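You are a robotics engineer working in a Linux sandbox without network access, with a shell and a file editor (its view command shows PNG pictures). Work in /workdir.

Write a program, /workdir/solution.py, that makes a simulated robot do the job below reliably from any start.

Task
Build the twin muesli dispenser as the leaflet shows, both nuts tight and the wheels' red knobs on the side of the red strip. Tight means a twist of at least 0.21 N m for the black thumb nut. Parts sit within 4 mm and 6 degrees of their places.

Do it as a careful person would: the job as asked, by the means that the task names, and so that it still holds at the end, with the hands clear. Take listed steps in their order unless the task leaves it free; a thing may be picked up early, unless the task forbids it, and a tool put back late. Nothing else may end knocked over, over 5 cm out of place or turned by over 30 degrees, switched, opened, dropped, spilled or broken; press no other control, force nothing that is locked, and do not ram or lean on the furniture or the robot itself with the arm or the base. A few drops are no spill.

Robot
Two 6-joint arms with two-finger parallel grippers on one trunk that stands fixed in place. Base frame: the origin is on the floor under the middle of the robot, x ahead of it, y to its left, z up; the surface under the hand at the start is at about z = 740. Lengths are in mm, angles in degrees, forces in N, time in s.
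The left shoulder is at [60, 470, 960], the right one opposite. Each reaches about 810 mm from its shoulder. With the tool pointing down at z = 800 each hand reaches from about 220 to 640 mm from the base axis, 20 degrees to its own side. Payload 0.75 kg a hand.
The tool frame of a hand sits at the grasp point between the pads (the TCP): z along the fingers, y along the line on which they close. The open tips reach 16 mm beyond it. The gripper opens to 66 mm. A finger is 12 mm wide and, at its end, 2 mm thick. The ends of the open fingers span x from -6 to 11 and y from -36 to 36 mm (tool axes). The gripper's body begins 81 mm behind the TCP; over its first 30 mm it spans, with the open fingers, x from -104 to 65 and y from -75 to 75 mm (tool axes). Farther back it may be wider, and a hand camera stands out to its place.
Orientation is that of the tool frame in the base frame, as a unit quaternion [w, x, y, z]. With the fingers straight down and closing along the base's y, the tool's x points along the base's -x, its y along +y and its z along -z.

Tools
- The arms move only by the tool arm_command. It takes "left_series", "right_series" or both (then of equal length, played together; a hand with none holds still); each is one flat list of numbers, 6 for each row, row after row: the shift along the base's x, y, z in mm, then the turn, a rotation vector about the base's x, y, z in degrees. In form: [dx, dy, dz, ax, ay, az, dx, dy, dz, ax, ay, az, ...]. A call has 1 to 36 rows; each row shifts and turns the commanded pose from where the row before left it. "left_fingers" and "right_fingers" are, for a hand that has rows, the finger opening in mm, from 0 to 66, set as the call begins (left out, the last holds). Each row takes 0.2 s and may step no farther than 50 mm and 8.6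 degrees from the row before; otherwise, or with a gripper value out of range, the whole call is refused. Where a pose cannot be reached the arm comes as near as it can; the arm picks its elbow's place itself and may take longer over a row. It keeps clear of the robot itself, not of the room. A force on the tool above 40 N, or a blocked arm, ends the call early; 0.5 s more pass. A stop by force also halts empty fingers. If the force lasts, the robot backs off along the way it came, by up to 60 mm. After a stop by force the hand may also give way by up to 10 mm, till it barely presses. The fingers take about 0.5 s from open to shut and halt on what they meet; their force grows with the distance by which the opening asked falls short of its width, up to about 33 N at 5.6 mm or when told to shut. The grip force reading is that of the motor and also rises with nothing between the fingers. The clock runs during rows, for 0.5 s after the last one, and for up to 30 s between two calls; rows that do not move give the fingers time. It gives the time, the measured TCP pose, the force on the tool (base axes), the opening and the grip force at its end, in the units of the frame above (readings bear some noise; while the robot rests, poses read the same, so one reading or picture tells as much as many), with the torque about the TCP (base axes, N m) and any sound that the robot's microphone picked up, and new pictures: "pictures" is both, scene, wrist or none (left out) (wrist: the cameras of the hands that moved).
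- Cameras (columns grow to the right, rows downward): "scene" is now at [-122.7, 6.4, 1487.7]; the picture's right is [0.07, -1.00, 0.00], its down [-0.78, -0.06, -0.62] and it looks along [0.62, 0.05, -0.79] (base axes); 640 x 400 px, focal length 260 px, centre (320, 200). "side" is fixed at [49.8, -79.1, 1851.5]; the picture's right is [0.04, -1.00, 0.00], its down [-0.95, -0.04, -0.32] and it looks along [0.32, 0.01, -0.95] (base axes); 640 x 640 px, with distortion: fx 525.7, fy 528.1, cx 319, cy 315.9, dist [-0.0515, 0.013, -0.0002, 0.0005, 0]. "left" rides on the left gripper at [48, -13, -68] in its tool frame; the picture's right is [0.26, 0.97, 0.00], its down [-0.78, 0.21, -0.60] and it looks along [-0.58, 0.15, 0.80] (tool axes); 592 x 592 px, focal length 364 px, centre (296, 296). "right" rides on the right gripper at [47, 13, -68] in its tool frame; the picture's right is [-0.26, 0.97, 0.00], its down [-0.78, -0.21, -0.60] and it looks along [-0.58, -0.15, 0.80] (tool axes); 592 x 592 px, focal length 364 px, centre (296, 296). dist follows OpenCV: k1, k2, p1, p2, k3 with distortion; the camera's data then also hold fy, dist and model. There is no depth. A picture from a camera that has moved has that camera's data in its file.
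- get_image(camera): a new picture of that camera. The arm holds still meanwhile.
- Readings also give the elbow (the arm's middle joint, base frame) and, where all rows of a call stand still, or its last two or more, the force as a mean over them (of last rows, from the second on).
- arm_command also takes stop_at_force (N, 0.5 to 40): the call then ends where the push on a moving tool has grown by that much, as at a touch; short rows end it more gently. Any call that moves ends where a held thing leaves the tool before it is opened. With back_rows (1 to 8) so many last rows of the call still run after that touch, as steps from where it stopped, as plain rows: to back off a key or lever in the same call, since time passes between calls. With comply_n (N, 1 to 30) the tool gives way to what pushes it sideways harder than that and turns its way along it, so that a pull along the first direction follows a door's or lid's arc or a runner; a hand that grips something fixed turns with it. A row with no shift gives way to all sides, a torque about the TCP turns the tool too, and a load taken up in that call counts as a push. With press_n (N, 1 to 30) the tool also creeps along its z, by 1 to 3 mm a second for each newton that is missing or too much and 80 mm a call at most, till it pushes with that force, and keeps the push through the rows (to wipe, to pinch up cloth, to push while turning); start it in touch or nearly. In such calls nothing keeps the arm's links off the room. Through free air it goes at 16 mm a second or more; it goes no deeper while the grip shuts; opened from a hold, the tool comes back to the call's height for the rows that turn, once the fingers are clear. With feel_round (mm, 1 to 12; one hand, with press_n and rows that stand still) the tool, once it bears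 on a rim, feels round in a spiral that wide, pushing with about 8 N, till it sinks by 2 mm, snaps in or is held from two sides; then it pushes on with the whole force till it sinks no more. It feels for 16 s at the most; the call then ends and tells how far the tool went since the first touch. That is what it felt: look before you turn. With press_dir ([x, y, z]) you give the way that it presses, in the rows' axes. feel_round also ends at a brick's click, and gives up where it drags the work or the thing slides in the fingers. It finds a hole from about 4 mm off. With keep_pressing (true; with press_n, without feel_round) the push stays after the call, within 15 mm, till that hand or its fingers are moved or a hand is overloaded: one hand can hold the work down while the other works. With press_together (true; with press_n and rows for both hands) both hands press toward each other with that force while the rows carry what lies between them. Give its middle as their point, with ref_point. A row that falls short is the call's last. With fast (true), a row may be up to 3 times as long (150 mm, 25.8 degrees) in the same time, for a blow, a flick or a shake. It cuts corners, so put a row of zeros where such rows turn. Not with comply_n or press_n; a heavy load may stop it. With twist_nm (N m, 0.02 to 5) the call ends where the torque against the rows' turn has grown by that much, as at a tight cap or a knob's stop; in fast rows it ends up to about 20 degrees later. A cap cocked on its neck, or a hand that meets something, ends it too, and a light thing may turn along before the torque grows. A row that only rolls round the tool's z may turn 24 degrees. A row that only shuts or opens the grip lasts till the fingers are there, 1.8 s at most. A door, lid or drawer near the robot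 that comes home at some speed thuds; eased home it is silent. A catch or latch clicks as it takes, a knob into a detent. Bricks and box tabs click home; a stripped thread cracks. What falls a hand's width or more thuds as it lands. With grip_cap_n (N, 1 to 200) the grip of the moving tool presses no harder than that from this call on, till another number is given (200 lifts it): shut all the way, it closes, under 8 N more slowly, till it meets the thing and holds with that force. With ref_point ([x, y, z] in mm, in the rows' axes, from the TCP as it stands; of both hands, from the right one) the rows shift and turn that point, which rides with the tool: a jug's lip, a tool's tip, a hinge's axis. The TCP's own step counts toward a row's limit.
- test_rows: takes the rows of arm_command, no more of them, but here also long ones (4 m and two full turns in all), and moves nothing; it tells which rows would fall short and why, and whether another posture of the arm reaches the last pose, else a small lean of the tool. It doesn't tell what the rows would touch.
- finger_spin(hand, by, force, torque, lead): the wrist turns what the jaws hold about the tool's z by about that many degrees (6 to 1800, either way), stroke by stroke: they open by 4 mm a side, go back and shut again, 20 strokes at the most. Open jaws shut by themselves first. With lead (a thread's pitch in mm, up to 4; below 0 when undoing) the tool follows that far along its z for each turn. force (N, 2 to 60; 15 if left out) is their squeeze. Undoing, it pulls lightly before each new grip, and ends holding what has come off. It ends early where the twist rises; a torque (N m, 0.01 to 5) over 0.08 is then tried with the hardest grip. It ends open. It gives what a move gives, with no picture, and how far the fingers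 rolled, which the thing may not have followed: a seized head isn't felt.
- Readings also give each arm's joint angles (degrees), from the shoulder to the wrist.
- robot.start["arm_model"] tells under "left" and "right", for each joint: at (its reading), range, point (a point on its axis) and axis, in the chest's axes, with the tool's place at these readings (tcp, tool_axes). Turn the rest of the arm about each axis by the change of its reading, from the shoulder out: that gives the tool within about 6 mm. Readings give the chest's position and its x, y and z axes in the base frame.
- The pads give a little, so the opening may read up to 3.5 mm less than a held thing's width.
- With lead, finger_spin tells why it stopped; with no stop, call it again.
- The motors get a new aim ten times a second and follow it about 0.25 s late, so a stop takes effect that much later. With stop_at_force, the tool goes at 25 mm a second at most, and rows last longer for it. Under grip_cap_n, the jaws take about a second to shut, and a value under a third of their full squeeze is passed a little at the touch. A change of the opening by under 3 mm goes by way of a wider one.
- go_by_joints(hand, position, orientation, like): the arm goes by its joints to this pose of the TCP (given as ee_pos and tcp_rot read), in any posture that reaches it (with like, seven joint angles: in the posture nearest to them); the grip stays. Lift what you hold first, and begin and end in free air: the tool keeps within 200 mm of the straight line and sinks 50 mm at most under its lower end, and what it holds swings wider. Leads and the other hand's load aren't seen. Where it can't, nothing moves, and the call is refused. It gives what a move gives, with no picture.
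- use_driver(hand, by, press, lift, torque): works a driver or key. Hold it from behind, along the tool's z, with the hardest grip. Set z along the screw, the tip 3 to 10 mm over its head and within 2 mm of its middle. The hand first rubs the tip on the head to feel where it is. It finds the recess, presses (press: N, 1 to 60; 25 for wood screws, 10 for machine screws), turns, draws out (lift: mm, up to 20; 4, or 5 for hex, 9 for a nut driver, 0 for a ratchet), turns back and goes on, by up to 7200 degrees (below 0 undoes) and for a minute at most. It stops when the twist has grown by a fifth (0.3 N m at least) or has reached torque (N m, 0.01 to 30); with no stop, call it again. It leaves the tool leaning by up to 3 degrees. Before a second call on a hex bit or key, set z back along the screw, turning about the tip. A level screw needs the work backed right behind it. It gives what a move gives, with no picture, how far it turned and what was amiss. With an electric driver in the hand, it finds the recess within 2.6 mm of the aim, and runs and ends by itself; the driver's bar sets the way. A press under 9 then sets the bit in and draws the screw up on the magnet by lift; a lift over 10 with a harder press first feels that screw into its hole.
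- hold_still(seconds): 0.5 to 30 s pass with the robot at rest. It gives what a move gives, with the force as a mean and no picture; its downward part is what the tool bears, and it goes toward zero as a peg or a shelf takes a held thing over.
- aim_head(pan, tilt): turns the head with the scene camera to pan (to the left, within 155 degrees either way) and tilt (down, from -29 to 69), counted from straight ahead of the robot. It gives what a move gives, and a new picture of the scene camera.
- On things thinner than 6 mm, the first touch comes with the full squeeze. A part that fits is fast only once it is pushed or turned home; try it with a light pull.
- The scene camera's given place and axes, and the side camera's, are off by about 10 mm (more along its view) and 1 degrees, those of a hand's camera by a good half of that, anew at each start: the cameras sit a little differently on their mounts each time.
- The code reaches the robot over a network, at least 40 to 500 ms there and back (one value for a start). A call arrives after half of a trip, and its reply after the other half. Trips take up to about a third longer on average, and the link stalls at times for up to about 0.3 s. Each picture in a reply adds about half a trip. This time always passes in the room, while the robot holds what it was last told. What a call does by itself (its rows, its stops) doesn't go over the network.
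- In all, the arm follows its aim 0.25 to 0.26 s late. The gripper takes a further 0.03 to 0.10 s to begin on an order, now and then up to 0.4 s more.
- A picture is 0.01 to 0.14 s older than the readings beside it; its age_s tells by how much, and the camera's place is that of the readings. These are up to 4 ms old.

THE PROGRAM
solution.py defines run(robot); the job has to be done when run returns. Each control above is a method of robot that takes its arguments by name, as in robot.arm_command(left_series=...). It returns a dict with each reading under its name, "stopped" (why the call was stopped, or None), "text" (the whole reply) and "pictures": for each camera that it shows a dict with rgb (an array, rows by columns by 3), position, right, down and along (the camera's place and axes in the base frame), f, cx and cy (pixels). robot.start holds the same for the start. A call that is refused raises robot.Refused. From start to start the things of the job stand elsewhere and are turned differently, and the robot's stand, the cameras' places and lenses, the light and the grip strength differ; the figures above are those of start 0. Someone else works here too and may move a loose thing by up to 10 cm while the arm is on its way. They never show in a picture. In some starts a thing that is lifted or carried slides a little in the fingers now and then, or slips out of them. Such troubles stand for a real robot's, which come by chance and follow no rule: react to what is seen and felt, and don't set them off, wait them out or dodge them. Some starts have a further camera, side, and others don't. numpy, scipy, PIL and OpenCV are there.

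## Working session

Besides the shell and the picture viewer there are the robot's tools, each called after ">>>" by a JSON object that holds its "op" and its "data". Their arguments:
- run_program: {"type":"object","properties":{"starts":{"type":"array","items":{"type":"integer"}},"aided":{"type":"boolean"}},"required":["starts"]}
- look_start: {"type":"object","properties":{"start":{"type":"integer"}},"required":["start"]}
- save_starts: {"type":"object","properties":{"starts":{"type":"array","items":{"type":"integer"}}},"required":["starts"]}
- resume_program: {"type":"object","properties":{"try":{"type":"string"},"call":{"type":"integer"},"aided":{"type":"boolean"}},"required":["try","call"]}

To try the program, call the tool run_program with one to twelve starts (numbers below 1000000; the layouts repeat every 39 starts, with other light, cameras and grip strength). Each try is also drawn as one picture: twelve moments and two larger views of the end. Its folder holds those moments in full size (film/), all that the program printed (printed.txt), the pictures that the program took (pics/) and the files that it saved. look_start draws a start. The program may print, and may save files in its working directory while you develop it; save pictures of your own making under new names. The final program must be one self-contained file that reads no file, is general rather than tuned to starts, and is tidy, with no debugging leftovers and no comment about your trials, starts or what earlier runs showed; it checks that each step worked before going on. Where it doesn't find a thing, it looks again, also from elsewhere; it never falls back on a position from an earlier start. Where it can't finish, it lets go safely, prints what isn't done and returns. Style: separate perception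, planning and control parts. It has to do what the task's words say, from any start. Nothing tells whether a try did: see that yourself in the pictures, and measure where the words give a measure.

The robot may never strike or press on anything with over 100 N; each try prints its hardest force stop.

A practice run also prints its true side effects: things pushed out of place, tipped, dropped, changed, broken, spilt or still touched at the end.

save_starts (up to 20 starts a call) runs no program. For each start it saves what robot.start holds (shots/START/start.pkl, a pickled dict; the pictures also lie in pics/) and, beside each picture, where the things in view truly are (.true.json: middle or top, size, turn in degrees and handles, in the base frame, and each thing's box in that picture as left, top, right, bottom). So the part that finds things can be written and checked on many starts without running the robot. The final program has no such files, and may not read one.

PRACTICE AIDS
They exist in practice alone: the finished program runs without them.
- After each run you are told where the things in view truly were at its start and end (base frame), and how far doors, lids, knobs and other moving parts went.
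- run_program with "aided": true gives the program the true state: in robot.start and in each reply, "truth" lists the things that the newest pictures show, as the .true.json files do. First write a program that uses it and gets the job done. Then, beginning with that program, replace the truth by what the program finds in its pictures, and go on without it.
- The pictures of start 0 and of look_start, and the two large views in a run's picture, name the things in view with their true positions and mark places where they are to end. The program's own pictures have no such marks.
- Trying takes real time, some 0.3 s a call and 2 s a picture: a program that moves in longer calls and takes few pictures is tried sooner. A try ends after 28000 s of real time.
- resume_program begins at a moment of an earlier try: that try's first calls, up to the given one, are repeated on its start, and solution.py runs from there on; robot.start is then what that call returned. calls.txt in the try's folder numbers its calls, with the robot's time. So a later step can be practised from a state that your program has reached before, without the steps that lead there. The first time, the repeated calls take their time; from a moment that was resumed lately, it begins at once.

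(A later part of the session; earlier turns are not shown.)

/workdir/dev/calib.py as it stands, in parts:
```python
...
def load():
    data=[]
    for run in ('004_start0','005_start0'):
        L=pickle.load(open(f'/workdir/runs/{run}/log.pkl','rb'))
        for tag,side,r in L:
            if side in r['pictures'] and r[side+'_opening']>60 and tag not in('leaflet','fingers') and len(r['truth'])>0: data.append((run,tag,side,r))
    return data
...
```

```bash
cd /workdir && cat src/25_parts.py src/30_edges.py
```

```text
def base_shape():
    shape = Shape(4.0)
    plate = pair(154.6), pair(54.7)
    shape.block(*plate, (3.0, 13.8), STEEL)
    shape.rectangle(*plate, 3.0)
    shape.rectangle(*plate, 13.8)
    shape.block(pair(100), (-55.9, -41.9), (3.0, 14.7), RED)
    shape.rectangle(pair(100), (-55.9, -41.9), 14.7)
    shape.path([(-100, -55.9, 14), (-100, -55.9, 3), (100, -55.9, 3), (100, -55.9, 14)])
    for side in pair(1):
        rod, ring = pose((135 * side, 0, 0)), pose((50 * side, 0, 0))
        shape.drum((3.9, 3.9), (13.8, 120.8), STEEL, frame=rod)
        shape.circle(3.0, 122.0, rod)
        shape.drum((28.9, 28.9), (13.8, 18.9), BLACK, bore=(25, 25), frame=ring, outline=False)
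        for radius, z in itertools.product((25.0, 28.9), (13.8, 18.9)):
            shape.circle(radius, z, ring)
    return shape.finish()


def yoke_shape():
    shape = Shape(3.5)
    for ys in (-28.8, -18.7), (18.7, 28.8):
        shape.block(pair(152.8), ys, (0, 10), WOOD)
    for xs in (-152.8, -68.7), pair(31.3), (68.7, 152.8):
        shape.block(xs, pair(28.8), (0, 10), WOOD)
    for z in 0, 10:
        shape.rectangle(pair(152.8), pair(28.8), z)
        for side in pair(1):
            shape.rectangle((31.3 * side, 68.7 * side), pair(18.7), z)
            shape.circle(4.7, z, pose((135 * side, 0, 0)))
    return shape.finish()


def cup_shape():
    shape = Shape()
    shape.drum((22.8, 28.0), (0, 42), WHITE, bore=(20.2, 25.4))
    shape.drum((21.8, 21.8), (0, 2.5), WHITE, outline=False)
    for radius, z in (22.8, 0), (28.0, 42), (25.4, 42):
        shape.circle(radius, z)
    return shape.finish()


def pillar_shape():
    shape = Shape()
    shape.drum((11.8, 11.8), (0, 80), BLACK)
    for radius, z in itertools.product((11.8, 4.3), (0, 80)):
        shape.circle(radius, z)
    return shape.finish()


def nut_shape():
    shape = Shape(2.0)
    shape.drum((14.7, 14.7), (5.6, 17), BLACK)
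    shape.drum((9.0, 9.0), (0, 5.6), BLACK, outline=False)
    for radius, z in (14.7, 5.6), (14.7, 17), (3.9, 17):
        shape.circle(radius, z)
    return shape.finish()


def chamber_shape():
    shape = Shape()
    outer, inner, spigot, hole = 27.9, 24.6, 17.4, 14.7
    slot = [(8.0, 74), (4.8, 68.5), (4.8, 35.9)]
    for side in pair(1):
        wall = inner * side, outer * side
        shape.block(wall, pair(outer), (12.3, 74), WHITE)
        shape.block(pair(outer), wall, (12.3, 35.9), WHITE)
        for half, zs in (outer, (12.3, 14.9)), (spigot, (0, 12.3)):
            shape.block((hole * side, half * side), pair(half), zs, WHITE)
            shape.block(pair(half), (hole * side, half * side), zs, WHITE)
        for cheek in pair(1):
            shape.solid([(cheek * x, y, z) for y in wall for x, z in slot + [(outer, 35.9), (outer, 74)]], WHITE)
        for half in inner, outer:
            shape.path([(half * side, -half, 74), (half * side, half, 74)])
            rim = [(half, 74)] + slot
            shape.path([(x, half * side, z) for x, z in [(-x, z) for x, z in rim] + rim[::-1]])
    shape.uprights(pair(outer), pair(outer), (12.3, 74))
    for half, z in (outer, 12.3), (hole, 14.9), (spigot, 0):
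        shape.rectangle(pair(half), pair(half), z)
    return shape.finish()


def wheel_shape():
    """The axle runs along y through the origin, which lies amid the paddles; the knob is on the -y side."""
    shape = Shape()
    axle = spun(0, -90)
    shape.drum((14.5, 14.5), (-53.7, -35.9), RED, frame=axle)
    shape.drum((3.9, 3.9), (-35.9, 33.7), STEEL, frame=axle)
    shape.drum((7.0, 7.0), pair(22.4), WHITE, frame=axle, outline=False)
    for radius, z in (14.5, -53.7), (14.5, -35.9), (3.9, 33.7):
        shape.circle(radius, z, axle)
    for angle in range(0, 360, 60):
        paddle = axle @ spun(2, angle)
        shape.block((0, 21), pair(1), pair(22.4), WHITE, paddle)
        shape.path([(7, 0, -22.4), (21, 0, -22.4), (21, 0, 22.4), (7, 0, 22.4)], frame=paddle)
    return shape.finish()


def hopper_shape():
    shape = Shape(3.0)
    for side, (half, zs) in itertools.product(pair(1), ((23.3, (0, 8.1)), (28.0, (8.1, 11.6)))):
        shape.block((21 * side, half * side), pair(half), zs, BLACK)
        shape.block(pair(half), (21 * side, half * side), zs, BLACK)
    for half, z in (21.0, 0), (23.3, 0), (28.0, 8.1), (28.0, 11.6):
        shape.rectangle(pair(half), pair(half), z)
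    shape.drum((27.1, 41.0), (11.6, 30.2), CLEAR, bore=(24.5, 38))
    shape.drum((41.0, 41.0), (30.2, 108), CLEAR, bore=(38, 38))
    for radius, z in (24.5, 11.6), (41.1, 101), (41.1, 108), (38.0, 108):
        shape.circle(radius, z)
    return shape.finish()


def lid_shape():
    shape = Shape(3.0)
    shape.drum((34.5, 34.5), (0, 8.1), BLACK, outline=False)
    shape.drum((41.6, 41.6), (8.1, 12.4), RED, outline=False)
    shape.drum((10.4, 10.4), (12.4, 32), RED)
    for radius, z in (34.5, 0), (41.6, 8.1), (41.6, 12.4), (10.4, 12.4), (10.4, 32):
        shape.circle(radius, z)
    return shape.finish()


def finger_shape():
    """The finger on the tool's +y side when shut, with the edges that the hand's camera sees."""
    shape = Shape(1.5)
    back, front, outside = (-0.9, -0.1, 15.6), (8.8, 0.1, 16.0), (8.8, 1.6, 16.0)
    shape.solid([back, front, outside, (-0.9, 1.4, 15.6), (-23.2, 6.15, -45), (-23.2, 26, -45),
                 (-20, 24.6, -36), (19.3, 24.6, -36), (19.3, 3.5, -36)], BLACK)
    shape.solid([(x, y, z) for z, xs, ys in ((-32, (-19, 19), (4.5, 23)), (-43, (-25, 31), (5.5, 27)),
                                            (-55, (-26, 32), (7, 28)), (-81, (-22, 22), (7, 29)))
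                 for x in xs for y in ys], BLACK)
    shape.path([(-23.2, 6.15, -45), back, front])
    shape.path([outside, (15.0, 15.3, -15)])
    return shape.finish()


def gripper_shape(side):
    shape = Shape()
    shape.block(pair(25), pair(75), (-112, -80), BLACK)
    shape.block((20, 65), (13 * side - 13, 13 * side + 13), (-96, -64), BLACK)
    shape.solid([(x, y, z) for x, z in ((-104, -112), (-80, -86), (-30, -110), (-30, -150), (-72, -150))
                 for y in pair(26)], BLACK)
    shape.drum((40, 45), (-225, -112), BLACK, outline=False)
    return shape.finish()


FINGER = finger_shape()


def fingers_at(opening):
    """The poses of the two fingers in the tool's frame; one is a mirror image."""
    return [pose((0, side * opening / 2, 0), np.diag([1, side, 1])) for side in pair(1)]


# ---------------------------------------------------------------------------
# Perception: fitting the models' edges to a picture
# ---------------------------------------------------------------------------

# For each material: its lightness, blueness and redness, then how much each of them varies.
LOOKS = np.array([
    [0.0, 0.45, -0.25, 0.30, 0.08, 0.06],
    [0.25, 0.0, 0.0, 0.45, 0.10, 0.04],
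    [-0.9, 0.05, 0.0, 0.25, 0.12, 0.06],
    [-0.4, -1.1, 1.1, 0.30, 0.20, 0.20],
    [-0.1, -0.75, 0.35, 0.35, 0.15, 0.08],
    [0.1, 0.05, 0.0, 0.70, 0.25, 0.12],
    [0.0, 0.25, -0.12, 0.40, 0.25, 0.15],
    [0.0, 0.15, -0.08, 0.50, 0.40, 0.30],
])
CHANNEL_GAINS = np.array([1.0, 1.5, 1.0])


def colour_steps(steps, level):
    """Changes of lightness, blueness and redness from RGB changes about a mean colour."""
    relative = steps / (level + 12.0)
    r, g, b = relative[..., 0], relative[..., 1], relative[..., 2]
    return np.stack([steps.sum(-1) / (level.sum(-1) + 36.0), b - r, r - g], -1)


class View:
    """A picture and its lens. Poses given to its methods are in the camera's frame."""

    def __init__(self, picture):
        self.rgb = cv2.GaussianBlur(picture["rgb"].astype(np.float32), (0, 0), 0.6)
        self.focal = float(picture["f"])
        self.centre = np.array([picture["cx"], picture["cy"]]) - 0.5
        self.size = np.array(self.rgb.shape[1::-1])
        axes = np.array([picture["right"], picture["down"], picture["along"]], float).T
        self.stated = pose(picture["position"], Rotation.from_matrix(axes).as_matrix())
        self.hidden = np.zeros(self.rgb.shape[:2], np.uint8)
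        self._responses = {}

    def project(self, points):
        return self.centre + self.focal * points[..., :2] / np.maximum(points[..., 2:], 1.0)

    def rays(self, pixels):
        return unit(np.c_[(pixels - self.centre) / self.focal, np.ones(len(pixels))])

    def shows(self, pixels, border=3):
        inside = np.all((pixels >= border) & (pixels <= self.size - 1 - border), -1)
        columns, rows = np.moveaxis(np.clip(np.rint(pixels), 0, self.size - 1).astype(int), -1, 0)
        return inside & (self.hidden[rows, columns] == 0)

    def colours(self, pixels):
        grid = pixels.astype(np.float32)
        return cv2.remap(self.rgb, grid[..., 0], grid[..., 1], cv2.INTER_LINEAR, borderMode=cv2.BORDER_REPLICATE)

    def silhouette(self, shape, placement, grow=0):
        mask = np.zeros_like(self.hidden)
        for solid in shape.solids:
            corners = carry(placement, solid)
            if corners[:, 2].max() > 5:
                outline = cv2.convexHull(np.clip(self.project(corners) * 8, -1e5, 1e5).astype(np.int32))
                cv2.fillConvexPoly(mask, outline, 1, shift=3)
        return cv2.dilate(mask, disc(grow)) if grow else mask

    def responses(self, slack):
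        """For eight directions, how well an edge across that direction shows within the slack of each pixel."""
        if slack not in self._responses:
            level = cv2.blur(self.rgb, (7, 7))
            gx, gy = (colour_steps(cv2.Sobel(self.rgb, cv2.CV_32F, dx, 1 - dx) / 8, level) * CHANNEL_GAINS
                      for dx in (1, 0))
            xx, xy, yy = ((a * b).sum(-1).astype(np.float32) for a, b in ((gx, gx), (gx, gy), (gy, gy)))
            energy = xx + yy + 1e-9
            strength = energy / (energy + 0.035 ** 2) * (self.hidden == 0)
            maps = []
            for angle in np.arange(8) * np.pi / 8:
                c, s = math.cos(angle), math.sin(angle)
                along = (c * c * xx + 2 * c * s * xy + s * s * yy) / energy
                sharp = (strength * along ** 6).astype(np.float32)
                soft = cv2.GaussianBlur(cv2.dilate(sharp, disc(slack)), (0, 0), 0.5 + 0.7 * slack)
                maps.append(soft - 0.6 * cv2.blur(soft, (31, 31)))
            self._responses[slack] = np.array(maps)
        return self._responses[slack]


def disc(radius):
    return cv2.getStructuringElement(cv2.MORPH_ELLIPSE, (2 * radius + 1, 2 * radius + 1))


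def cast_rays(rays, bodies, margin=0.0):
    """Distance and material of what each of the camera's rays meets first among (shape, pose) pairs."""
    depth, material = np.full(len(rays), np.inf), np.full(len(rays), UNKNOWN)
    for shape, placement in bodies:
        found, kind = shape.cast(inverse(placement)[:3, 3], rays @ placement[:3, :3], margin)
        nearer = found < depth
        depth[nearer], material[nearer] = found[nearer], kind[nearer]
    return depth, material


def image_normals(view, points, tangents):
    along = unit(view.project(points + 0.1 * tangents) - view.project(points))
    return np.c_[-along[:, 1], along[:, 0]]


class Outline:
    """The edges of one thing that should show in a view, and the picture's edges near them."""

    def __init__(self, view, shape, placement, others=(), behind=UNKNOWN, gap=3.0):
        self.view = view
        points, tangents = shape.edges(inverse(placement)[:3, 3])
        seen, directions = carry(placement, points), tangents @ placement[:3, :3].T
        pixels = view.project(seen)
        length = np.linalg.norm(view.project(seen + shape.spacing * directions) - pixels, axis=1)
        share = np.minimum(length / gap, 1.0)
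        keep = np.diff(np.r_[0, np.floor(np.cumsum(share) + 1e-6)]) > 0
        keep = np.nonzero(keep & (seen[:, 2] > 15) & view.shows(pixels))[0]
        distance = np.linalg.norm(seen[keep], axis=1)
        rays = seen[keep] / distance[:, None]
        free = cast_rays(rays, [(shape, placement)], -0.25)[0] > distance - 1.0
        free &= cast_rays(rays, others, 0.5)[0] > distance - 4.0
        keep = keep[free]
        self.points, self.tangents = points[keep], tangents[keep]
        normals = image_normals(view, seen[keep], directions[keep])
        sides = np.vstack([pixels[keep] - 2 * normals, pixels[keep] + 2 * normals])
        materials = cast_rays(view.rays(sides), [(shape, placement), *others])[1].reshape(2, -1)
        before, after = LOOKS[np.where(materials == UNKNOWN, behind, materials)]
        self.expected = np.clip((after[:, :3] - before[:, :3]) / np.hypot(after[:, 3:], before[:, 3:]), -2, 2) / 2
        self.weights = np.where((materials[0] == materials[1]) & (materials[0] != UNKNOWN), 0.6, 1.0)

    def __len__(self):
        return len(self.points)

    def match(self, placements, slack):
        """How well the edges lie on the picture's at each of many poses."""
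        seen = np.einsum("kij,nj->kni", placements[:, :3, :3], self.points) + placements[:, None, :3, 3]
        middle = placements[len(placements) // 2]
        normals = image_normals(self.view, carry(middle, self.points), self.tangents @ middle[:3, :3].T)
        bins = np.rint(np.arctan2(normals[:, 1], normals[:, 0]) * 8 / np.pi).astype(int) % 8
        pixels = np.clip(np.rint(self.view.project(seen)), 0, self.view.size - 1).astype(int)
        return self.view.responses(slack)[bins, pixels[..., 1], pixels[..., 0]] @ self.weights / self.weights.sum()

    def search(self, placement, reach):
        """Collects the best few picture edges across each model edge, within the reach in pixels."""
        seen = carry(placement, self.points)
        self.origins = self.view.project(seen)
        self.normals = image_normals(self.view, seen, self.tangents @ placement[:3, :3].T)
        offsets = np.arange(-reach - 2, reach + 3.0)
        line = self.origins[:, None] + offsets[:, None] * self.normals[:, None]
        sideways = (self.normals[:, ::-1] * (1, -1))[:, None]
        profile = sum(self.view.colours(line + k * sideways) for k in (-1.2, 0, 1.2)) / 3
        raw = (profile[:, 2:] - profile[:, :-2]) / 2
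        steps = colour_steps(raw, cv2.blur(profile, (7, 1))[:, 1:-1]) * CHANNEL_GAINS
        size = np.linalg.norm(steps, axis=-1)
        against = (np.maximum(-steps * self.expected[:, None], 0) * np.abs(steps)).sum(-1) / (size ** 2 + 1e-9)
        slope = np.sqrt((raw ** 2).sum(-1) + 2 * (raw[..., 2] - raw[..., 0]) ** 2)
        left, top, right = slope[:, :-2], slope[:, 1:-1], slope[:, 2:]
        quality = (size ** 2 / (size ** 2 + 0.03 ** 2) * (1 - against) ** 3)[:, 1:-1]
        quality *= (top > left) & (top >= right) & self.view.shows(line[:, 2:-2], 1)
        places = offsets[2:-2] + np.clip(0.5 * (left - right) / np.minimum(left - 2 * top + right, -1e-6), -0.5, 0.5)
        best = np.argsort(-quality, axis=1)[:, :5]
        self.offsets, self.quality = np.take_along_axis(places, best, 1), np.take_along_axis(quality, best, 1)

    def misfit(self, placement, spread):
        """Each edge's distance to its likeliest picture edge, a weight, and the distance's slope by the pose."""
        seen = carry(placement, self.points)
        moved = ((self.view.project(seen) - self.origins) * self.normals).sum(1)
        gaps = self.offsets - moved[:, None]
        likely = self.quality * np.exp(-0.5 * (gaps / spread) ** 2)
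        rows, pick = np.arange(len(gaps)), likely.argmax(1)
        z = seen[:, 2:]
        slope = np.c_[self.normals, -(self.normals * seen[:, :2] / z).sum(1)] * self.view.focal / z
        jacobian = np.c_[slope, np.radians(np.cross(seen - placement[:3, 3], slope))]
        return gaps[rows, pick], likely[rows, pick] * self.weights, jacobian

    def support(self, placement):
        """The share of the edges that lie on an edge of the picture."""
        return self.misfit(placement, 1.2)[1].sum() / self.weights.sum()


@dataclass
class Sighting:
    """A thing's pose in a camera's frame, with the information and the remaining pull of the picture's edges."""
    placement: np.ndarray
    information: np.ndarray
    pull: np.ndarray
    support: float = 1.0
    edges: int = 0
    surprise: float = 0.0


def settle(outline, placement, expected, prior, spreads):
    """Moves a pose onto the picture's edges, trusting ever closer ones only."""
    for spread in spreads:
        outline.search(placement, int(2.5 * spread) + 1)
        for _ in range(3):
            gaps, weights, jacobian = outline.misfit(placement, spread)
            weighted = jacobian.T * weights / max(spread, 1.2) ** 2
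            pull = weighted @ gaps - prior @ step_between(expected, placement)
            placement = nudged(placement, np.linalg.solve(weighted @ jacobian + prior, pull))
    return placement


def likely_poses(outline, expected, covariance, count):
    """Tries a grid of poses over the doubt; gives the best few distinct ones, and the grid's step in pixels."""
    outline.search(expected, 1)
    jacobian = outline.misfit(expected, 1.0)[2]
    root = np.linalg.cholesky(covariance)
    motions, directions = np.linalg.eigh(root.T @ jacobian.T @ jacobian @ root / len(outline))
    motions = np.sqrt(np.maximum(motions, 1e-9))
    if motions.max() < 0.8:
        return [expected], 1
    for slack in 1, 2, 3, 5, 8, 12:
        halves = np.floor(3.2 * motions / (1.1 * slack) + 0.35).astype(int)
        if np.prod(2 * halves + 1.0) <= 40000:
            break
    cells = np.indices(2 * halves + 1).reshape(6, -1).T - halves
    scaled = cells * 1.1 * slack / motions
    near = (scaled ** 2).sum(1) < 3.6 ** 2
    cells, scaled = cells[near], scaled[near]
    steps = scaled @ (root @ directions).T
    poses = np.tile(expected, (len(steps), 1, 1))
    poses[:, :3, :3] = turn(steps[:, 3:]) @ expected[:3, :3]
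    poses[:, :3, 3] += steps[:, :3]
    scores = outline.match(poses, slack) - 0.003 * (scaled ** 2).sum(1)
    best = []
    while len(best) < count and scores.max() > -np.inf:
        best.append(scores.argmax())
        scores[np.abs(cells - cells[best[-1]]).max(1) <= 1] = -np.inf
    return poses[best], slack


def sight(view, shape, expected, covariance, others=(), behind=UNKNOWN, tries=4):
    """Looks for a thing within the doubt about its expected pose. None if too little of it is in view."""
    outline = Outline(view, shape, expected, others, behind, gap=5.0)
    if len(outline) < 10:
        return None
    covariance = covariance + 1e-6 * np.eye(6)
    prior = np.linalg.inv(covariance)
    starts, slack = likely_poses(outline, expected, covariance, tries)

    def surprise(placement):
        step = step_between(expected, placement)
        return step @ prior @ step

    def merit(start):
        local = outline if slack < 3 else Outline(view, shape, start, others, behind, gap=5.0)
        if len(local) < 10:
            return -1.0, start
        placement = settle(local, start, expected, prior, [s for s in (8, 5, 3, 2, 1.3) if s <= slack + 1.5])
        return local.support(placement) - 0.006 * surprise(placement), placement

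    placement = max(map(merit, starts), key=lambda found: found[0])[1]
    outline = Outline(view, shape, placement, others, behind)
    if len(outline) < 12:
        return None
    placement = settle(outline, placement, expected, prior, (1.5, 1.0))
    gaps, weights, jacobian = outline.misfit(placement, 1.0)
    weighted = jacobian.T * weights / 1.2 ** 2
    towards = carry(placement, outline.points).mean(0)
    floor = block_diag(np.outer(towards, towards) * 0.004 ** 2 + 0.15 ** 2 * np.eye(3), 0.15 ** 2 * np.eye(3))
    floor = lever(placement[:3, 3] - towards) @ floor @ lever(placement[:3, 3] - towards).T
    damping = np.linalg.inv(np.eye(6) + weighted @ jacobian @ floor)
    return Sighting(placement, damping @ weighted @ jacobian, damping @ weighted @ gaps,
                    outline.support(placement), len(outline), surprise(placement))
```

```bash
cd /workdir && cat src/35_linkage.py src/40_belief.py dev/build.py ex/base.py ex/e5.py
```

```text
# ---------------------------------------------------------------------------
# Kinematics
# ---------------------------------------------------------------------------

class Linkage:
    """An arm's six joints: waist, shoulder, elbow, forearm roll, wrist pitch and wrist roll."""

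    UPPER_ARM, FOREARM, TOOL = np.array([59.55, 0.0, 300.0]), 300.0, 199.75
    STRAIGHT_ELBOW = heading((UPPER_ARM[2], UPPER_ARM[0]))
    LOWEST = np.array([-100.0, -90.0, STRAIGHT_ELBOW + 12, -120.0, 10.0, -171.0])
    HIGHEST = np.array([100.0, 67.0, 165.0, 120.0, 122.0, 171.0])

    def __init__(self, side):
        """The side is 1 for the right arm and -1 for the left."""
        self.shoulder = np.array([60.0, -470.0 * side, 960.0])
        self.senses = np.array([side, 1, 1, side, 1, side])

    def links(self, joints):
        """The tool's pose, and a point and the direction of each joint's axis."""
        point, rotation, points, axes = self.shoulder, np.eye(3), [], []
        offsets = {2: self.UPPER_ARM, 3: self.FOREARM * UP}
        for k, (axis, angle) in enumerate(zip((2, 1, 1, 2, 1, 2), joints)):
            if k in offsets:
                point = point + rotation @ offsets[k]
            rotation = rotation @ about(axis, angle)
            points.append(point)
            axes.append(rotation[:, axis])
        return pose(point + self.TOOL * rotation[:, 2], rotation), np.array(points), np.array(axes)

    def tool(self, joints):
        return self.links(joints)[0]

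    def jacobian(self, joints):
        tool, points, axes = self.links(joints)
        return np.c_[np.radians(np.cross(axes, tool[:3, 3] - points)), axes].T

    def loads(self, joints):
        """Roughly, the torque of the links' weight about each joint, in N m."""
        tool, points, axes = self.links(joints)
        centres = np.array([points[1] + points[2], points[2] + points[3], 1.2 * points[3] + 0.8 * tool[:3, 3]]) / 2
        weights = np.array([7.8, 6.9, 7.8]) * (np.arange(6)[:, None] <= np.array([1, 2, 5]))
        moments = (weights[..., None] * (centres - points[:, None])).sum(1)
        return (np.cross(moments, -UP) * axes).sum(1) / 1000

    def joints(self, tools):
        """The joint angles for one tool pose or many; out of reach, the elbow comes out straight."""
        wrist = tools[..., :3, 3] - self.TOOL * tools[..., :3, 2] - self.shoulder
        waist = np.arctan2(wrist[..., 1], wrist[..., 0])
        out, upper = np.hypot(wrist[..., 0], wrist[..., 1]), np.linalg.norm(self.UPPER_ARM)
        cosine = (out ** 2 + wrist[..., 2] ** 2 - upper ** 2 - self.FOREARM ** 2) / (2 * upper * self.FOREARM)
        bend = np.arccos(np.clip(cosine, -1, 1))
        rise = np.arctan2(out, wrist[..., 2])
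        rise = rise - np.arctan2(self.FOREARM * np.sin(bend), upper + self.FOREARM * np.cos(bend))
        forearm = Rotation.from_euler("ZY", np.stack([waist, rise + bend], -1).reshape(-1, 2)).as_matrix()
        hand = np.swapaxes(forearm.reshape(tools[..., :3, :3].shape), -1, -2) @ tools[..., :3, :3]
        angles = np.stack([waist, rise, bend, np.arctan2(hand[..., 1, 2], hand[..., 0, 2]),
                           np.arccos(np.clip(hand[..., 2, 2], -1, 1)),
                           np.arctan2(hand[..., 2, 1], -hand[..., 2, 0])], -1)
        return np.degrees(angles) + self.STRAIGHT_ELBOW * np.array([0, -1, 1, 0, 0, 0])

    def room(self, joints):
        """How many degrees the joints are from the nearest of their limits."""
        return np.minimum(joints - self.LOWEST, self.HIGHEST - joints).min(-1)


# ---------------------------------------------------------------------------
# Perception: one Kalman filter over the things' poses and the arms' errors
# ---------------------------------------------------------------------------

class Belief:
    """The joint uncertainty of all members. Each has a slot in it and can be nudged."""

    def __init__(self):
        self.covariance = np.zeros((0, 0))
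        self.members = []

    def enrol(self, member, spreads):
        first = len(self.covariance)
        self.covariance = block_diag(self.covariance, np.diag(np.square(spreads)))
        self.members.append(member)
        return slice(first, len(self.covariance))

    def blank(self):
        return np.zeros((6, len(self.covariance)))

    def correct(self, node, camera, sighting):
        """Takes in what a camera's picture tells of a node."""
        applied = np.zeros(len(self.covariance))
        for _ in range(3):
            expected, slopes = node.seen_from(camera)
            shared = self.covariance @ slopes.T
            gain = shared @ np.linalg.inv(np.eye(6) + sighting.information @ slopes @ shared)
            surprise = step_between(expected, sighting.placement) + slopes @ applied
            change = gain @ (sighting.information @ surprise + sighting.pull)
            for member in self.members:
                member.nudge((change - applied)[member.slot])
            applied = change
        self.covariance -= gain @ sighting.information @ shared.T
        self.covariance = (self.covariance + self.covariance.T) / 2


class Node:
    """A frame with an uncertain pose in its parent's frame, or in the robot's if it has no parent."""

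    def __init__(self, belief, local, spreads, parent=None):
        self.belief, self.local, self.parent = belief, local, parent
        self.slot = belief.enrol(self, spreads)

    def nudge(self, step):
        self.local = nudged(self.local, step)

    def placement(self):
        return self.local if self.parent is None else self.parent.placement() @ self.local

    def slopes(self):
        """How the pose moves with each number of the belief."""
        if self.parent is None:
            slopes, above = self.belief.blank(), np.eye(4)
        else:
            above = self.parent.placement()
            slopes = lever(above[:3, :3] @ self.local[:3, 3]) @ self.parent.slopes()
        slopes[:, self.slot] = both(above[:3, :3])
        return slopes

    def seen_from(self, other):
        """The pose in another frame, and its slopes."""
        if other is None:
            return self.placement(), self.slopes()
        here, there = self.placement(), other.placement()
        slopes = self.slopes() - lever(here[:3, 3] - there[:3, 3]) @ other.slopes()
        return inverse(there) @ here, both(there[:3, :3].T) @ slopes

    def doubt(self, other):
        """The covariance of the pose in another frame."""
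        slopes = self.seen_from(other)[1]
        return slopes @ self.belief.covariance @ slopes.T

    def attach(self, parent):
        """From now on rides with this parent, from where it is."""
        change = np.eye(len(self.belief.covariance))
        self.local, change[self.slot] = self.seen_from(parent)
        self.parent = parent
        self.belief.covariance = change @ self.belief.covariance @ change.T

    def reset(self, local, spreads, parent=None):
        self.local, self.parent = local, parent
        self.belief.covariance[self.slot] = self.belief.covariance[:, self.slot] = 0
        self.loosen(spreads)

    def loosen(self, spreads, frame=None):
        """Adds doubt along and about the axes of a frame that is given in the parent's."""
        mixing = np.eye(6) if frame is None else lever(self.local[:3, 3] - frame[:3, 3]) @ both(frame[:3, :3])
        self.belief.covariance[self.slot, self.slot] += mixing @ np.diag(np.square(spreads)) @ mixing.T


class Hand:
    """Where a tool truly is: its joints' readings, with their offsets, the arm's sag and stand, and a rest."""

    OFFSETS, SAG, STAND, REST = slice(0, 6), slice(6, 12), slice(12, 15), slice(15, 21)
    SPREADS = np.array([1.0, 1.2, 1.5, 3.0, 3.0, 3.0, 0, 0.05, 0.08, 0.3, 0.5, 0, 2.0, 2.0, 2.0] +
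                       [0.5] * 3 + [0.13] * 3)

    def __init__(self, belief, side, joints):
        self.belief, self.side, self.linkage = belief, side, Linkage(side)
        self.errors = np.zeros(len(self.SPREADS))
        self.slot = belief.enrol(self, self.SPREADS)
        self.joints = self.last_joints = joints
        self.opening = 66.0
        self.gripper = gripper_shape(side)

    def nudge(self, step):
        self.errors += step

    def bias(self, joints):
        return self.errors[self.OFFSETS] + self.errors[self.SAG] * self.linkage.loads(joints)

    def tool(self, joints):
        tool = self.linkage.tool(joints + self.bias(joints))
        return nudged(shifted(tool, self.errors[self.STAND]), self.errors[self.REST])

    def placement(self):
        return self.tool(self.joints)

    def slopes(self):
        jacobian = self.linkage.jacobian(self.joints + self.bias(self.joints))
        slopes = self.belief.blank()
        slopes[:, self.slot] = np.c_[jacobian, jacobian * self.linkage.loads(self.joints), np.eye(6, 3), np.eye(6)]
        return slopes

    def joints_for(self, tools):
        """The readings at which the tool truly has this pose, or roughly each of many poses."""
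        bare = np.array(tools)
        bare[..., :3, 3] -= self.errors[self.STAND] + self.errors[self.REST][:3]
        bare[..., :3, :3] = turn(-self.errors[self.REST][3:]) @ bare[..., :3, :3]
        joints = self.linkage.joints(bare)
        if joints.ndim > 1:
            return joints - self.bias(self.joints)
        return joints - self.bias(joints - self.errors[self.OFFSETS])

    def forget(self):
        """The unexplained rest of the error fades as the posture changes."""
        kept = 0.98 * math.exp(-np.linalg.norm(self.joints - self.last_joints) / 40)
        rest = slice(self.slot.start + self.REST.start, self.slot.stop)
        covariance = self.belief.covariance
        covariance[rest] *= kept
        covariance[:, rest] *= kept
        covariance[rest, rest] += np.diag((1 - kept ** 2) * self.SPREADS[self.REST] ** 2)
        self.errors[self.REST] *= kept
        self.last_joints = self.joints


import glob,sys
open(sys.argv[1] if len(sys.argv)>1 else '/workdir/dev/lib.py','w').write(''.join(open(f).read() for f in sorted(glob.glob('/workdir/src/*.py'))).rstrip()+'\n')
import numpy as np, pickle
from scipy.spatial.transform import Rotation as Rot
np.set_printoptions(linewidth=200,suppress=True,precision=2)
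LOG=[]
def quat2R(q): return Rot.from_quat([q[1],q[2],q[3],q[0]]).as_matrix()
def Rx(a): return Rot.from_euler('x',a,degrees=True).as_matrix()
def Rz(a): return Rot.from_euler('z',a,degrees=True).as_matrix()
def Ry(a): return Rot.from_euler('y',a,degrees=True).as_matrix()
DOWN=np.diag([-1.,1,-1])
UP=np.hypot(60,300); OFF=np.degrees(np.arctan2(60,300)); TL=199.7
def fk(q,s):
    p=np.array([60,-470*s,960.]); M=Rz(s*q[0])@Ry(q[1])
    e=p+M@[60,0,300]; M=M@Ry(q[2]); w=e+M@[0,0,300]
    M=M@Rz(s*q[3])@Ry(q[4])@Rz(s*q[5])
    return w+M@[0,0,TL],M
def ik(p,R,s):
    w=p-R[:,2]*TL-[60,-470*s,960]
    az=np.degrees(np.arctan2(w[1],w[0])); r=np.hypot(w[0],w[1]); d=np.hypot(r,w[2])
    c=(d*d-UP**2-300**2)/(2*UP*300)
    if c>0.995: return None
    b=np.arccos(c); a=np.arctan2(r,w[2])-np.arctan2(300*np.sin(b),UP+300*np.cos(b))
    q2=np.degrees(a)-OFF; q3=np.degrees(b)+OFF
    M=(Rz(az)@Ry(q2+q3)).T@R
    q5=np.degrees(np.arccos(M[2,2])); q4=np.degrees(np.arctan2(M[1,2],M[0,2])); q6=np.degrees(np.arctan2(M[2,1],-M[2,0]))
    q=np.array([s*az,q2,q3,s*q4,q5,s*q6])
    if q2>69 or abs(q4)>100 or q5>124 or abs(q6)>173: return None
    return q
class Arm:
    def __init__(s,robot,side):
        s.robot=robot;s.side=side;s.s=1 if side=='right' else -1;s.upd(robot.start);s.cp=s.p.copy();s.cR=s.R.copy()
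    def upd(s,r):
        s.p=np.array(r[s.side+'_ee_pos']);s.R=quat2R(r[s.side+'_tcp_rot']);s.r=r;s.q=np.delete(r[s.side+'_joint angles'],2)
    def az(s,p): return np.degrees(np.arctan2(p[1]+470*s.s,p[0]-60))
    def go(s,p,R,pic='none',tag='',joint=False,step=35,rest=1,fingers=None,**kw):
        p=np.array(p,float)
        q1=ik(p,R,s.s)
        if q1 is None: print('UNREACHABLE',tag,p); return
        d=p-s.cp; w=Rot.from_matrix(R@s.cR.T).as_rotvec(degrees=True)
        n=int(max(1,np.ceil(np.linalg.norm(d)/step),np.ceil(np.linalg.norm(w)/7)))
        if joint:
            q0=ik(s.cp,s.cR,s.s)
            while True:
                P=[fk(q0+(q1-q0)*k/n,s.s) for k in range(n+1)]
                rows=[np.r_[b[0]-a[0],Rot.from_matrix(b[1]@a[1].T).as_rotvec(degrees=True)] for a,b in zip(P,P[1:])]
                if max(np.linalg.norm(r[:3]) for r in rows)<45 and max(np.linalg.norm(r[3:]) for r in rows)<8.3: break
                n+=1
            rows=[r.tolist() for r in rows]
        else: rows=np.tile(np.r_[d,w]/n,(n,1)).tolist()
        rows+=[[0]*6]*rest
        if fingers is not None: kw[s.side+'_fingers']=fingers
        while rows:
            r=s.robot.arm_command(**{s.side+'_series':sum(rows[:36],[])},pictures=pic if len(rows)<=36 else 'none',**kw); rows=rows[36:]
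        s.cp=p;s.cR=R;s.upd(r)
        print(tag,s.side,'t',r['time'],'cmd',np.round(p,1),'err',np.round(s.p-p,1),np.round(Rot.from_matrix(s.R@R.T).as_rotvec(degrees=True),1),'F',r[s.side+'_wrist_force'],r['stopped'],'dq',s.q-q1,'open',r[s.side+'_opening'],r[s.side+'_finger_force'])
        r['qc']=q1
        LOG.append((tag,s.side,r))
        return r
def things(r):
    T={}
    for t in r['truth']: T.setdefault(t['name'],[]).append(t)
    return T
def quat(R_):
    x=Rot.from_matrix(R_).as_quat(); return [x[3],x[0],x[1],x[2]]
def sync(A):
    r=A.robot.go_by_joints(hand=A.side,position=list(A.p),orientation=quat(A.R),like=A.r[A.side+'_joint angles']); A.cp=A.p.copy();A.cR=A.R.copy();A.upd(r)
def run(robot):
    import time
    t0=time.time()
    LOG.append(('start','',robot.start))
    A={s:Arm(robot,s) for s in('left','right')}
    for a in A.values(): sync(a)
    def park(a): a.go((330,-500*a.s,1080),DOWN,joint=True,tag='park')
    for a in A.values(): park(a)
    r=robot.aim_head(pan=0,tilt=48);LOG.append(('scene','',r))
    rng=np.random.default_rng(int(abs(robot.start['left_ee_pos'][0])*10))
    for a in A.values():
        s=a.s
        for x,y,z,yaw,tilt in ((350,-450,1000,0,-10),(400,-330,940,-50,10),(400,-250,930,100,0),(380,-150,950,40,10),(300,-50,950,50,0),(430,-100,960,40,30)):
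            a.go((x,y*s,z),Rz(yaw*s)@Ry(-tilt)@DOWN,joint=True,tag='look',pic='wrist')
        for k in range(5):
            q=ik(a.cp,a.cR,s)+(-1)**k*np.array([1,-1,1,1,1,1])*rng.uniform(1.5,3.5,6)
            a.go(*fk(q,s),tag='small',rest=0)
        park(a)
    print('real',t0,time.time())
    pickle.dump(LOG,open('log.pkl','wb'))
```

View /workdir/start0/pics/000_scene.png

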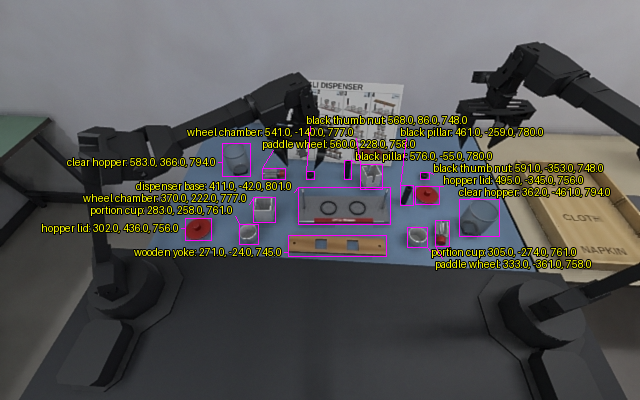

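```bash
cd /workdir && ls dev tmp | head -120; ls runs | head -40; cat dev/calib.py | head -80; cat dev/fing.py | head -60; cat tmp/mont.py tmp/zoom.py
```

```text
dev:
build.py
bundle.py
calib.py
errm.py
fing.py
fing2.py
fric.py
lib.py
parts_param.py

tmp:
D.pkl
P.pkl
a.png
b.png
c.png
cal0.pkl
f0.png
f1.png
f10.png
f11.png
f12.png
f13.png
f14.png
f15.png
f16.png
f17.png
f18.png
f19.png
f2.png
f20.png
f21.png
f22.png
f23.png
f24.png
f25.png
f26.png
f27.png
f28.png
f29.png
f3.png
f30.png
f31.png
f32.png
f33.png
f34.png
f35.png
f36.png
f37.png
f38.png
f39.png
f4.png
f40.png
f41.png
f42.png
f43.png
f44.png
f45.png
f46.png
f47.png
f5.png
f6.png
f7.png
f8.png
f9.png
fk.py
fric.pkl
g0.png
g1.png
g2.png
g3.png
g4.png
g5.png
g6.png
g7.png
g8.png
mont.py
p.py
p2.py
stats.py
top.py
top0.png
top1.png
zoom.py
002_start1
004_start0
005_start0
006_start0
007_start0
008_start0
008_start1
008_start10
008_start11
008_start13
008_start14
008_start18
008_start21
008_start24
008_start25
008_start27
008_start5
import pickle,sys,time
from lib import *
import parts_param as pp
pp.__dict__.update({k:v for k,v in globals().items() if not k.startswith('__')})
np.set_printoptions(linewidth=200,suppress=True,precision=2)
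NAMES={'dispenser base':'base','wooden yoke':'yoke','portion cup':'cup','black pillar':'pillar','wheel chamber':'chamber','paddle wheel':'wheel','clear hopper':'hopper','hopper lid':'lid','black thumb nut':'nut'}
def draw(view,items,scale=1):
    im=cv2.resize(view.rgb[...,::-1].astype(np.uint8),None,fx=scale,fy=scale,interpolation=cv2.INTER_CUBIC)
    for o,T in items:
        if not len(o): continue
        uv=view.project(carry(T,o.points)); w=o.misfit(T,1.2)[1]/o.weights if hasattr(o,'offsets') else np.ones(len(uv))
        for p,k in zip(uv,w): cv2.circle(im,tuple(np.rint(((p+.5)*scale-.5)*4).astype(int)),3,(0,255,0) if k>.3 else (0,0,255),-1,cv2.LINE_AA,2)
    return im
def fitcam(view,C,objs,S,spreads=(4,2.5,1.5),prior=None):
    for sp in spreads:
        rel=[(S[n],inverse(C)@T) for n,T in objs]
        outs=[Outline(view,s,T,rel[:i]+rel[i+1:]) for i,(s,T) in enumerate(rel)]
        for o,(s,T) in zip(outs,rel):
            if len(o)>5:o.search(T,int(sp*3))
        for it in range(5):
            H=np.diag([1/10**2]*3+[1/3**2]*3);b=np.zeros(6)
            for o,(n,T) in zip(outs,objs):
                if len(o)<=5: continue
                Tr=inverse(C)@T; r,w,J=o.misfit(Tr,sp)
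                J=-np.c_[J[:,:3],J[:,3:]+np.radians(np.cross(Tr[:3,3],J[:,:3]))]
                H+=J.T@(J*w[:,None]);b+=J.T@(w*r)
            d=np.linalg.solve(H,b); C=C@pose(d[:3],turn(d[3:]))
    return C,outs,H
def coarse(view,C,objs,S):
    rel=[(S[n],inverse(C)@T) for n,T in objs]
    outs=[Outline(view,s,T,rel[:i]+rel[i+1:],gap=6) for i,(s,T) in enumerate(rel)]
    g=np.array(list(itertools.product(np.arange(-9,9.1,.6),np.arange(-9,9.1,.6),np.arange(-4,4.1,2))))
    cands=[]
    for dz in (-10,0,10):
        D=np.tile(np.eye(4),(len(g),1,1));D[:,:3,:3]=Rotation.from_rotvec(g,degrees=True).as_matrix();D[:,2,3]=dz
        sc=sum(o.match(D@T,3)*len(o) for o,(s,T) in zip(outs,rel) if len(o)>5)
        cands.append(C@inverse(D[np.argmax(sc)]))
    return cands
def load():
    data=[]
    for run in ('004_start0','005_start0'):
        L=pickle.load(open(f'/workdir/runs/{run}/log.pkl','rb'))
        for tag,side,r in L:
            if side in r['pictures'] and r[side+'_opening']>60 and tag not in('leaflet','fingers') and len(r['truth'])>0: data.append((run,tag,side,r))
    return data
if __name__=='__main__':
    S=pp.make(pp.P0); data=load()
    masks={s:cv2.dilate((np.percentile([r['pictures'][s]['rgb'].mean(2) for _,_,sd,r in data if sd==s],80,axis=0)<60).astype(np.uint8),disc(5)) for s in('left','right')}
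    out=[];ims=[]
    for k,(run,tag,side,r) in enumerate(data):
        v=View(r['pictures'][side]);v.hidden=masks[side]
        objs=[(NAMES[t['name']],pose((*t['centre'][:2],740),about(2,t['yaw']))) for t in r['truth'] if t['tilt']<3]
        t0=time.time();best=None
        try: cs=coarse(v,v.stated,objs,S)
        except Exception as e: print(k,e);continue
        for C in cs:
            C,outs,H=fitcam(v,C,objs,S,(8,5,3,2))
            items=[(o,inverse(C)@T) for o,(n,T) in zip(outs,objs) if len(o)>5]
            sup=sum(o.support(T)*len(o) for o,T in items)/sum(len(o) for o,T in items)
            if best is None or sup>best[0]: best=(sup,C,items)
        sup,C,items=best
        print(k,tag,side,len(objs),round(sup,2),step_between(v.stated,C),round(time.time()-t0,1),flush=True)
        out.append(dict(k=k,C=C,objs=objs,sup=sup)); im=draw(v,items);cv2.putText(im,str(k),(5,585),0,.7,(0,255,255),2);cv2.imwrite(f'/workdir/tmp/f{k}.png',im)
    pickle.dump((out,masks),open('/workdir/tmp/cal0.pkl','wb'))
from calib import *
from scipy.optimize import least_squares
from scipy.spatial import cKDTree
L=pickle.load(open('/workdir/runs/005_start0/log.pkl','rb'))
fp=[r for tag,side,r in L if tag=='fingers']
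def M0(side):
    s=1 if side=='right' else -1
    al=unit([-.5765,-.153*s,.8027]); ri=unit([-.2565*s,.9665,0]); ri=unit(ri-al*(al@ri))
    return pose((47.7,12.6*s,-68.7 if s>0 else -67.5),np.array([ri,np.cross(al,ri),al]).T)
if __name__=='__main__':
    v=View(fp[0]['pictures']['right'])
    print([r['right_opening'] for r in fp])
    ops=[66.2,50.2,35.2,20.2]
    # picked corners: top tip, lower tip, cut-out apex for the -y and the +y finger
    pk={'top':[[(186,257),(456,191)],[(215,251),(420,200)],[(243,243),(387,208)],[(271,236),(354,215)]],
        'low':[[(202,287),(455,229)],[(229,280),(421,238)],[(256,273),(390,245)],[(283,267),(359,252)]],
        'apex':[[(172,322),(496,254)],[(204,315),(454,263)],[(236,308),(416,270)],[(269,301),(378,279)]]}
    def f(x):
        M=inverse(nudged(M0('right'),x[:6]));e=[]
        for j,k in enumerate(pk):
            p=x[6+3*j:9+3*j]
            for o,pr in zip(ops,pk[k]):
                for g,uv in zip((-1,1),pr): e+=list(v.project(carry(M,[p[0],g*(p[1]+o/2),p[2]]))-uv)
        return np.r_[e,(x[[0,2,3,4]]-[.2,4.5,.68,-.6])*10]
    R=least_squares(f,np.r_[np.zeros(6),5,0,16,-5,0,16,0,0,0]);print(R.x,R.fun.std())
import sys,cv2,numpy as np
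out=sys.argv[1];cols=int(sys.argv[2]);fs=sys.argv[3:]
ims=[]
for f in fs:
    im=cv2.imread(f); 
    c=np.zeros((592,592,3),np.uint8)
    if im.shape[1]>592: im=cv2.resize(im,None,fx=592/im.shape[1],fy=592/im.shape[1],interpolation=cv2.INTER_AREA)
    c[:im.shape[0],:im.shape[1]]=im[:592]
    cv2.putText(c,f.split('/')[-1][:-4],(5,585),0,.6,(0,255,255),1);ims.append(c)
while len(ims)%cols: ims.append(ims[0]*0)
cv2.imwrite(out,np.vstack([np.hstack(ims[i:i+cols]) for i in range(0,len(ims),cols)]))
import sys,cv2,numpy as np
# out cols size  file:x:y:w ...
out=sys.argv[1];cols=int(sys.argv[2]);sz=int(sys.argv[3]);ims=[]
for a in sys.argv[4:]:
    f,x,y,w,*g=a.split(':');x,y,w=int(x),int(y),int(w)
    im=cv2.imread(f);im=cv2.copyMakeBorder(im,w,w,w,w,0)[y+w-w//2:y+w+w//2,x+w-w//2:x+w+w//2]
    im=cv2.resize(im,(sz,sz),interpolation=cv2.INTER_CUBIC)
    if g: im=(255*np.clip(im/255*float(g[0]),0,1)**.7).astype(np.uint8)
    ims.append(im)
while len(ims)%cols: ims.append(ims[0]*0)
cv2.imwrite(out,np.vstack([np.hstack(ims[i:i+cols]) for i in range(0,len(ims),cols)]))
```

```bash
cd /workdir && export OMP_NUM_THREADS=1 && python - <<'E'
import pickle,json
L=pickle.load(open('runs/008_start1/log.pkl','rb'))
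print([(t,s) for t,s,r in L])
r=[r for t,s,r in L if t=='scene'][0]
print(r.keys()); print({k:v for k,v in r['pictures']['scene'].items() if k!='rgb'})
for t in r['truth']: print(t)
print(r['text'][:1500])
E
python tmp/mont.py tmp/a.png 3 $(ls runs/008_start1/pics/*.png | head -9); ls runs/008_start1/pics runs/008_start1
```

```text
[('start', ''), ('park', 'left'), ('park', 'right'), ('scene', ''), ('look', 'left'), ('look', 'left'), ('look', 'left'), ('look', 'left'), ('look', 'left'), ('look', 'left'), ('small', 'left'), ('small', 'left'), ('small', 'left'), ('small', 'left'), ('small', 'left'), ('park', 'left'), ('look', 'right'), ('look', 'right'), ('look', 'right'), ('look', 'right'), ('look', 'right'), ('look', 'right'), ('small', 'right'), ('small', 'right'), ('small', 'right'), ('small', 'right'), ('small', 'right'), ('park', 'right')]
dict_keys(['stopped', 'text', 'time', 'left_ee_pos', 'left_tcp_rot', 'left_wrist_force', 'left_ft_torque', 'left_opening', 'left_finger_force', 'left_joint angles', 'left_elbow', 'right_ee_pos', 'right_tcp_rot', 'right_wrist_force', 'right_ft_torque', 'right_opening', 'right_finger_force', 'right_joint angles', 'right_elbow', 'chest position', 'chest axes', 'head pan, tilt', 'truth', 'pictures'])
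{'position': array([-1.1820e+02, -1.0000e-01,  1.4935e+03]), 'right': array([-0.0013, -1.    ,  0.    ]), 'down': array([-0.744 ,  0.001 , -0.6682]), 'along': array([ 0.6682, -0.0009, -0.744 ]), 'f': 245.8, 'cx': 320.0, 'cy': 200.0, 'age_s': 0.042}
{'name': 'dispenser base', 'centre': [468.0, -55.0, 801.0], 'size': [310.0, 111.0, 122.0], 'yaw': -90.0, 'tilt': 0, 'foot_top_z': [740.0, 862.0]}
{'name': 'wooden yoke', 'centre': [337.0, 34.0, 745.0], 'size': [306.0, 58.0, 10.0], 'yaw': -97.0, 'tilt': 0, 'foot_top_z': [740.0, 750.0]}
{'name': 'portion cup', 'centre': [580.0, 47.0, 761.0], 'size': [56.0, 55.0, 42.0], 'yaw': 100.0, 'tilt': 0, 'foot_top_z': [740.0, 782.0]}
{'name': 'black pillar', 'centre': [595.0, 245.0, 780.0], 'size': [24.0, 24.0, 80.0], 'yaw': -70.0, 'tilt': 0, 'foot_top_z': [740.0, 820.0]}
{'name': 'wheel chamber', 'centre': [349.0, 428.0, 777.0], 'size': [56.0, 56.0, 74.0], 'yaw': -84.0, 'tilt': 0, 'foot_top_z': [740.0, 814.0]}
{'name': 'paddle wheel', 'centre': [353.0, 297.0, 758.0], 'size': [42.0, 88.0, 36.0], 'yaw': 167.0, 'tilt': 0, 'foot_top_z': [740.0, 776.0]}
{'name': 'clear hopper', 'centre': [651.0, 348.0, 794.0], 'size': [82.0, 82.0, 108.0], 'yaw': 60.0, 'tilt': 0, 'foot_top_z': [740.0, 848.0]}
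{'name': 'hopper lid', 'centre': [462.0, 201.0, 756.0], 'size': [84.0, 84.0, 32.0], 'yaw': -5.0, 'tilt': 0, 'foot_top_z': [740.0, 772.0]}
{'name': 'portion cup', 'centre': [399.0, -265.0, 761.0], 'size': [56.0, 55.0, 42.0], 'yaw': 88.0, 'tilt': 0, 'foot_top_z': [740.0, 782.0]}
{'name': 'black pillar', 'centre': [603.0, -556.0, 780.0], 'size': [24.0, 24.0, 80.0], 'yaw': 151.0, 'tilt': 0, 'foot_top_z': [740.0, 820.0]}
{'name': 'wheel chamber', 'centre': [509.0, -271.0, 777.0], 'size': [56.0, 56.0, 74.0], 'yaw': 132.0, 'tilt': 0, 'foot_top_z': [740.0, 814.0]}
{'name': 'paddle wheel', 'centre': [317.0, -372.0, 758.0], 'size': [42.0, 88.0, 36.0], 'yaw': -62.0, 'tilt': 0, 'foot_top_z': [740.0, 776.0]}
{'name': 'clear hopper', 'centre': [570.0, -449.0, 794.0], 'size': [82.0, 82.0, 108.0], 'yaw': 28.0, 'tilt': 0, 'foot_top_z': [740.0, 848.0]}
{'name': 'hopper lid', 'centre': [405.0, -548.0, 756.0], 'size': [84.0, 84.0, 32.0], 'yaw': -168.0, 'tilt': 0, 'foot_top_z': [740.0, 772.0]}
{'name': 'black thumb nut', 'centre': [558.0, 161.0, 748.0], 'size': [30.0, 30.0, 17.0], 'yaw': -171.0, 'tilt': 0, 'foot_top_z': [740.0, 757.0]}
{'name': 'black thumb nut', 'centre': [600.0, -93.0, 748.0], 'size': [30.0, 30.0, 17.0], 'yaw': -57.0, 'tilt': 0, 'foot_top_z': [740.0, 757.0]}
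time: 9.5
left_ee_pos: [330.8, 501.7, 1075.6]
left_tcp_rot: [-0.012, -0.001, 1.0, 0.001]
left_wrist_force: [3.9, 0.0, 2.3]
left_ft_torque: [0.03, 0.11, -0.01]
left_opening: 65.8
left_finger_force: 0.2
left_joint angles: [-6.5, -15.4, 0.0, 103.5, -0.2, 93.4, -6.5]
left_elbow: [36.9, 463.4, 1266.8]
right_ee_pos: [330.6, -498.5, 1074.9]
right_tcp_rot: [-0.011, -0.001, 1.0, 0.0]
right_wrist_force: [4.7, 0.3, 2.7]
right_ft_torque: [-0.03, 0.15, -0.04]
right_opening: 65.9
right_finger_force: 0.0
right_joint angles: [-6.0, -15.6, 0.0, 103.8, -0.1, 93.1, -6.2]
right_elbow: [33.4, -468.9, 1263.5]
chest position: [-0.0, 0.1, 959.9]
chest axes: [[1.0, 0.0, 0.0], [0.0, 1.0, 0.0], [0.0, 0.0, 1.0]]
head pan, tilt: [-0.1, 48.1]
runs/008_start1:
calls.txt
film
film.png
log.pkl
pics
printed.txt
solution.py

runs/008_start1/pics:
000_left.json
000_left.png
000_right.json
000_right.png
000_scene.json
000_scene.png
000_side.json
000_side.png
006_scene.json
006_scene.png
007_left.json
007_left.png
008_left.json
008_left.png
009_left.json
009_left.png
011_left.json
011_left.png
012_left.json
012_left.png
013_left.json
013_left.png
022_right.json
022_right.png
023_right.json
023_right.png
025_right.json
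025_right.png
027_right.json
027_right.png
028_right.json
028_right.png
029_right.json
029_right.png
```

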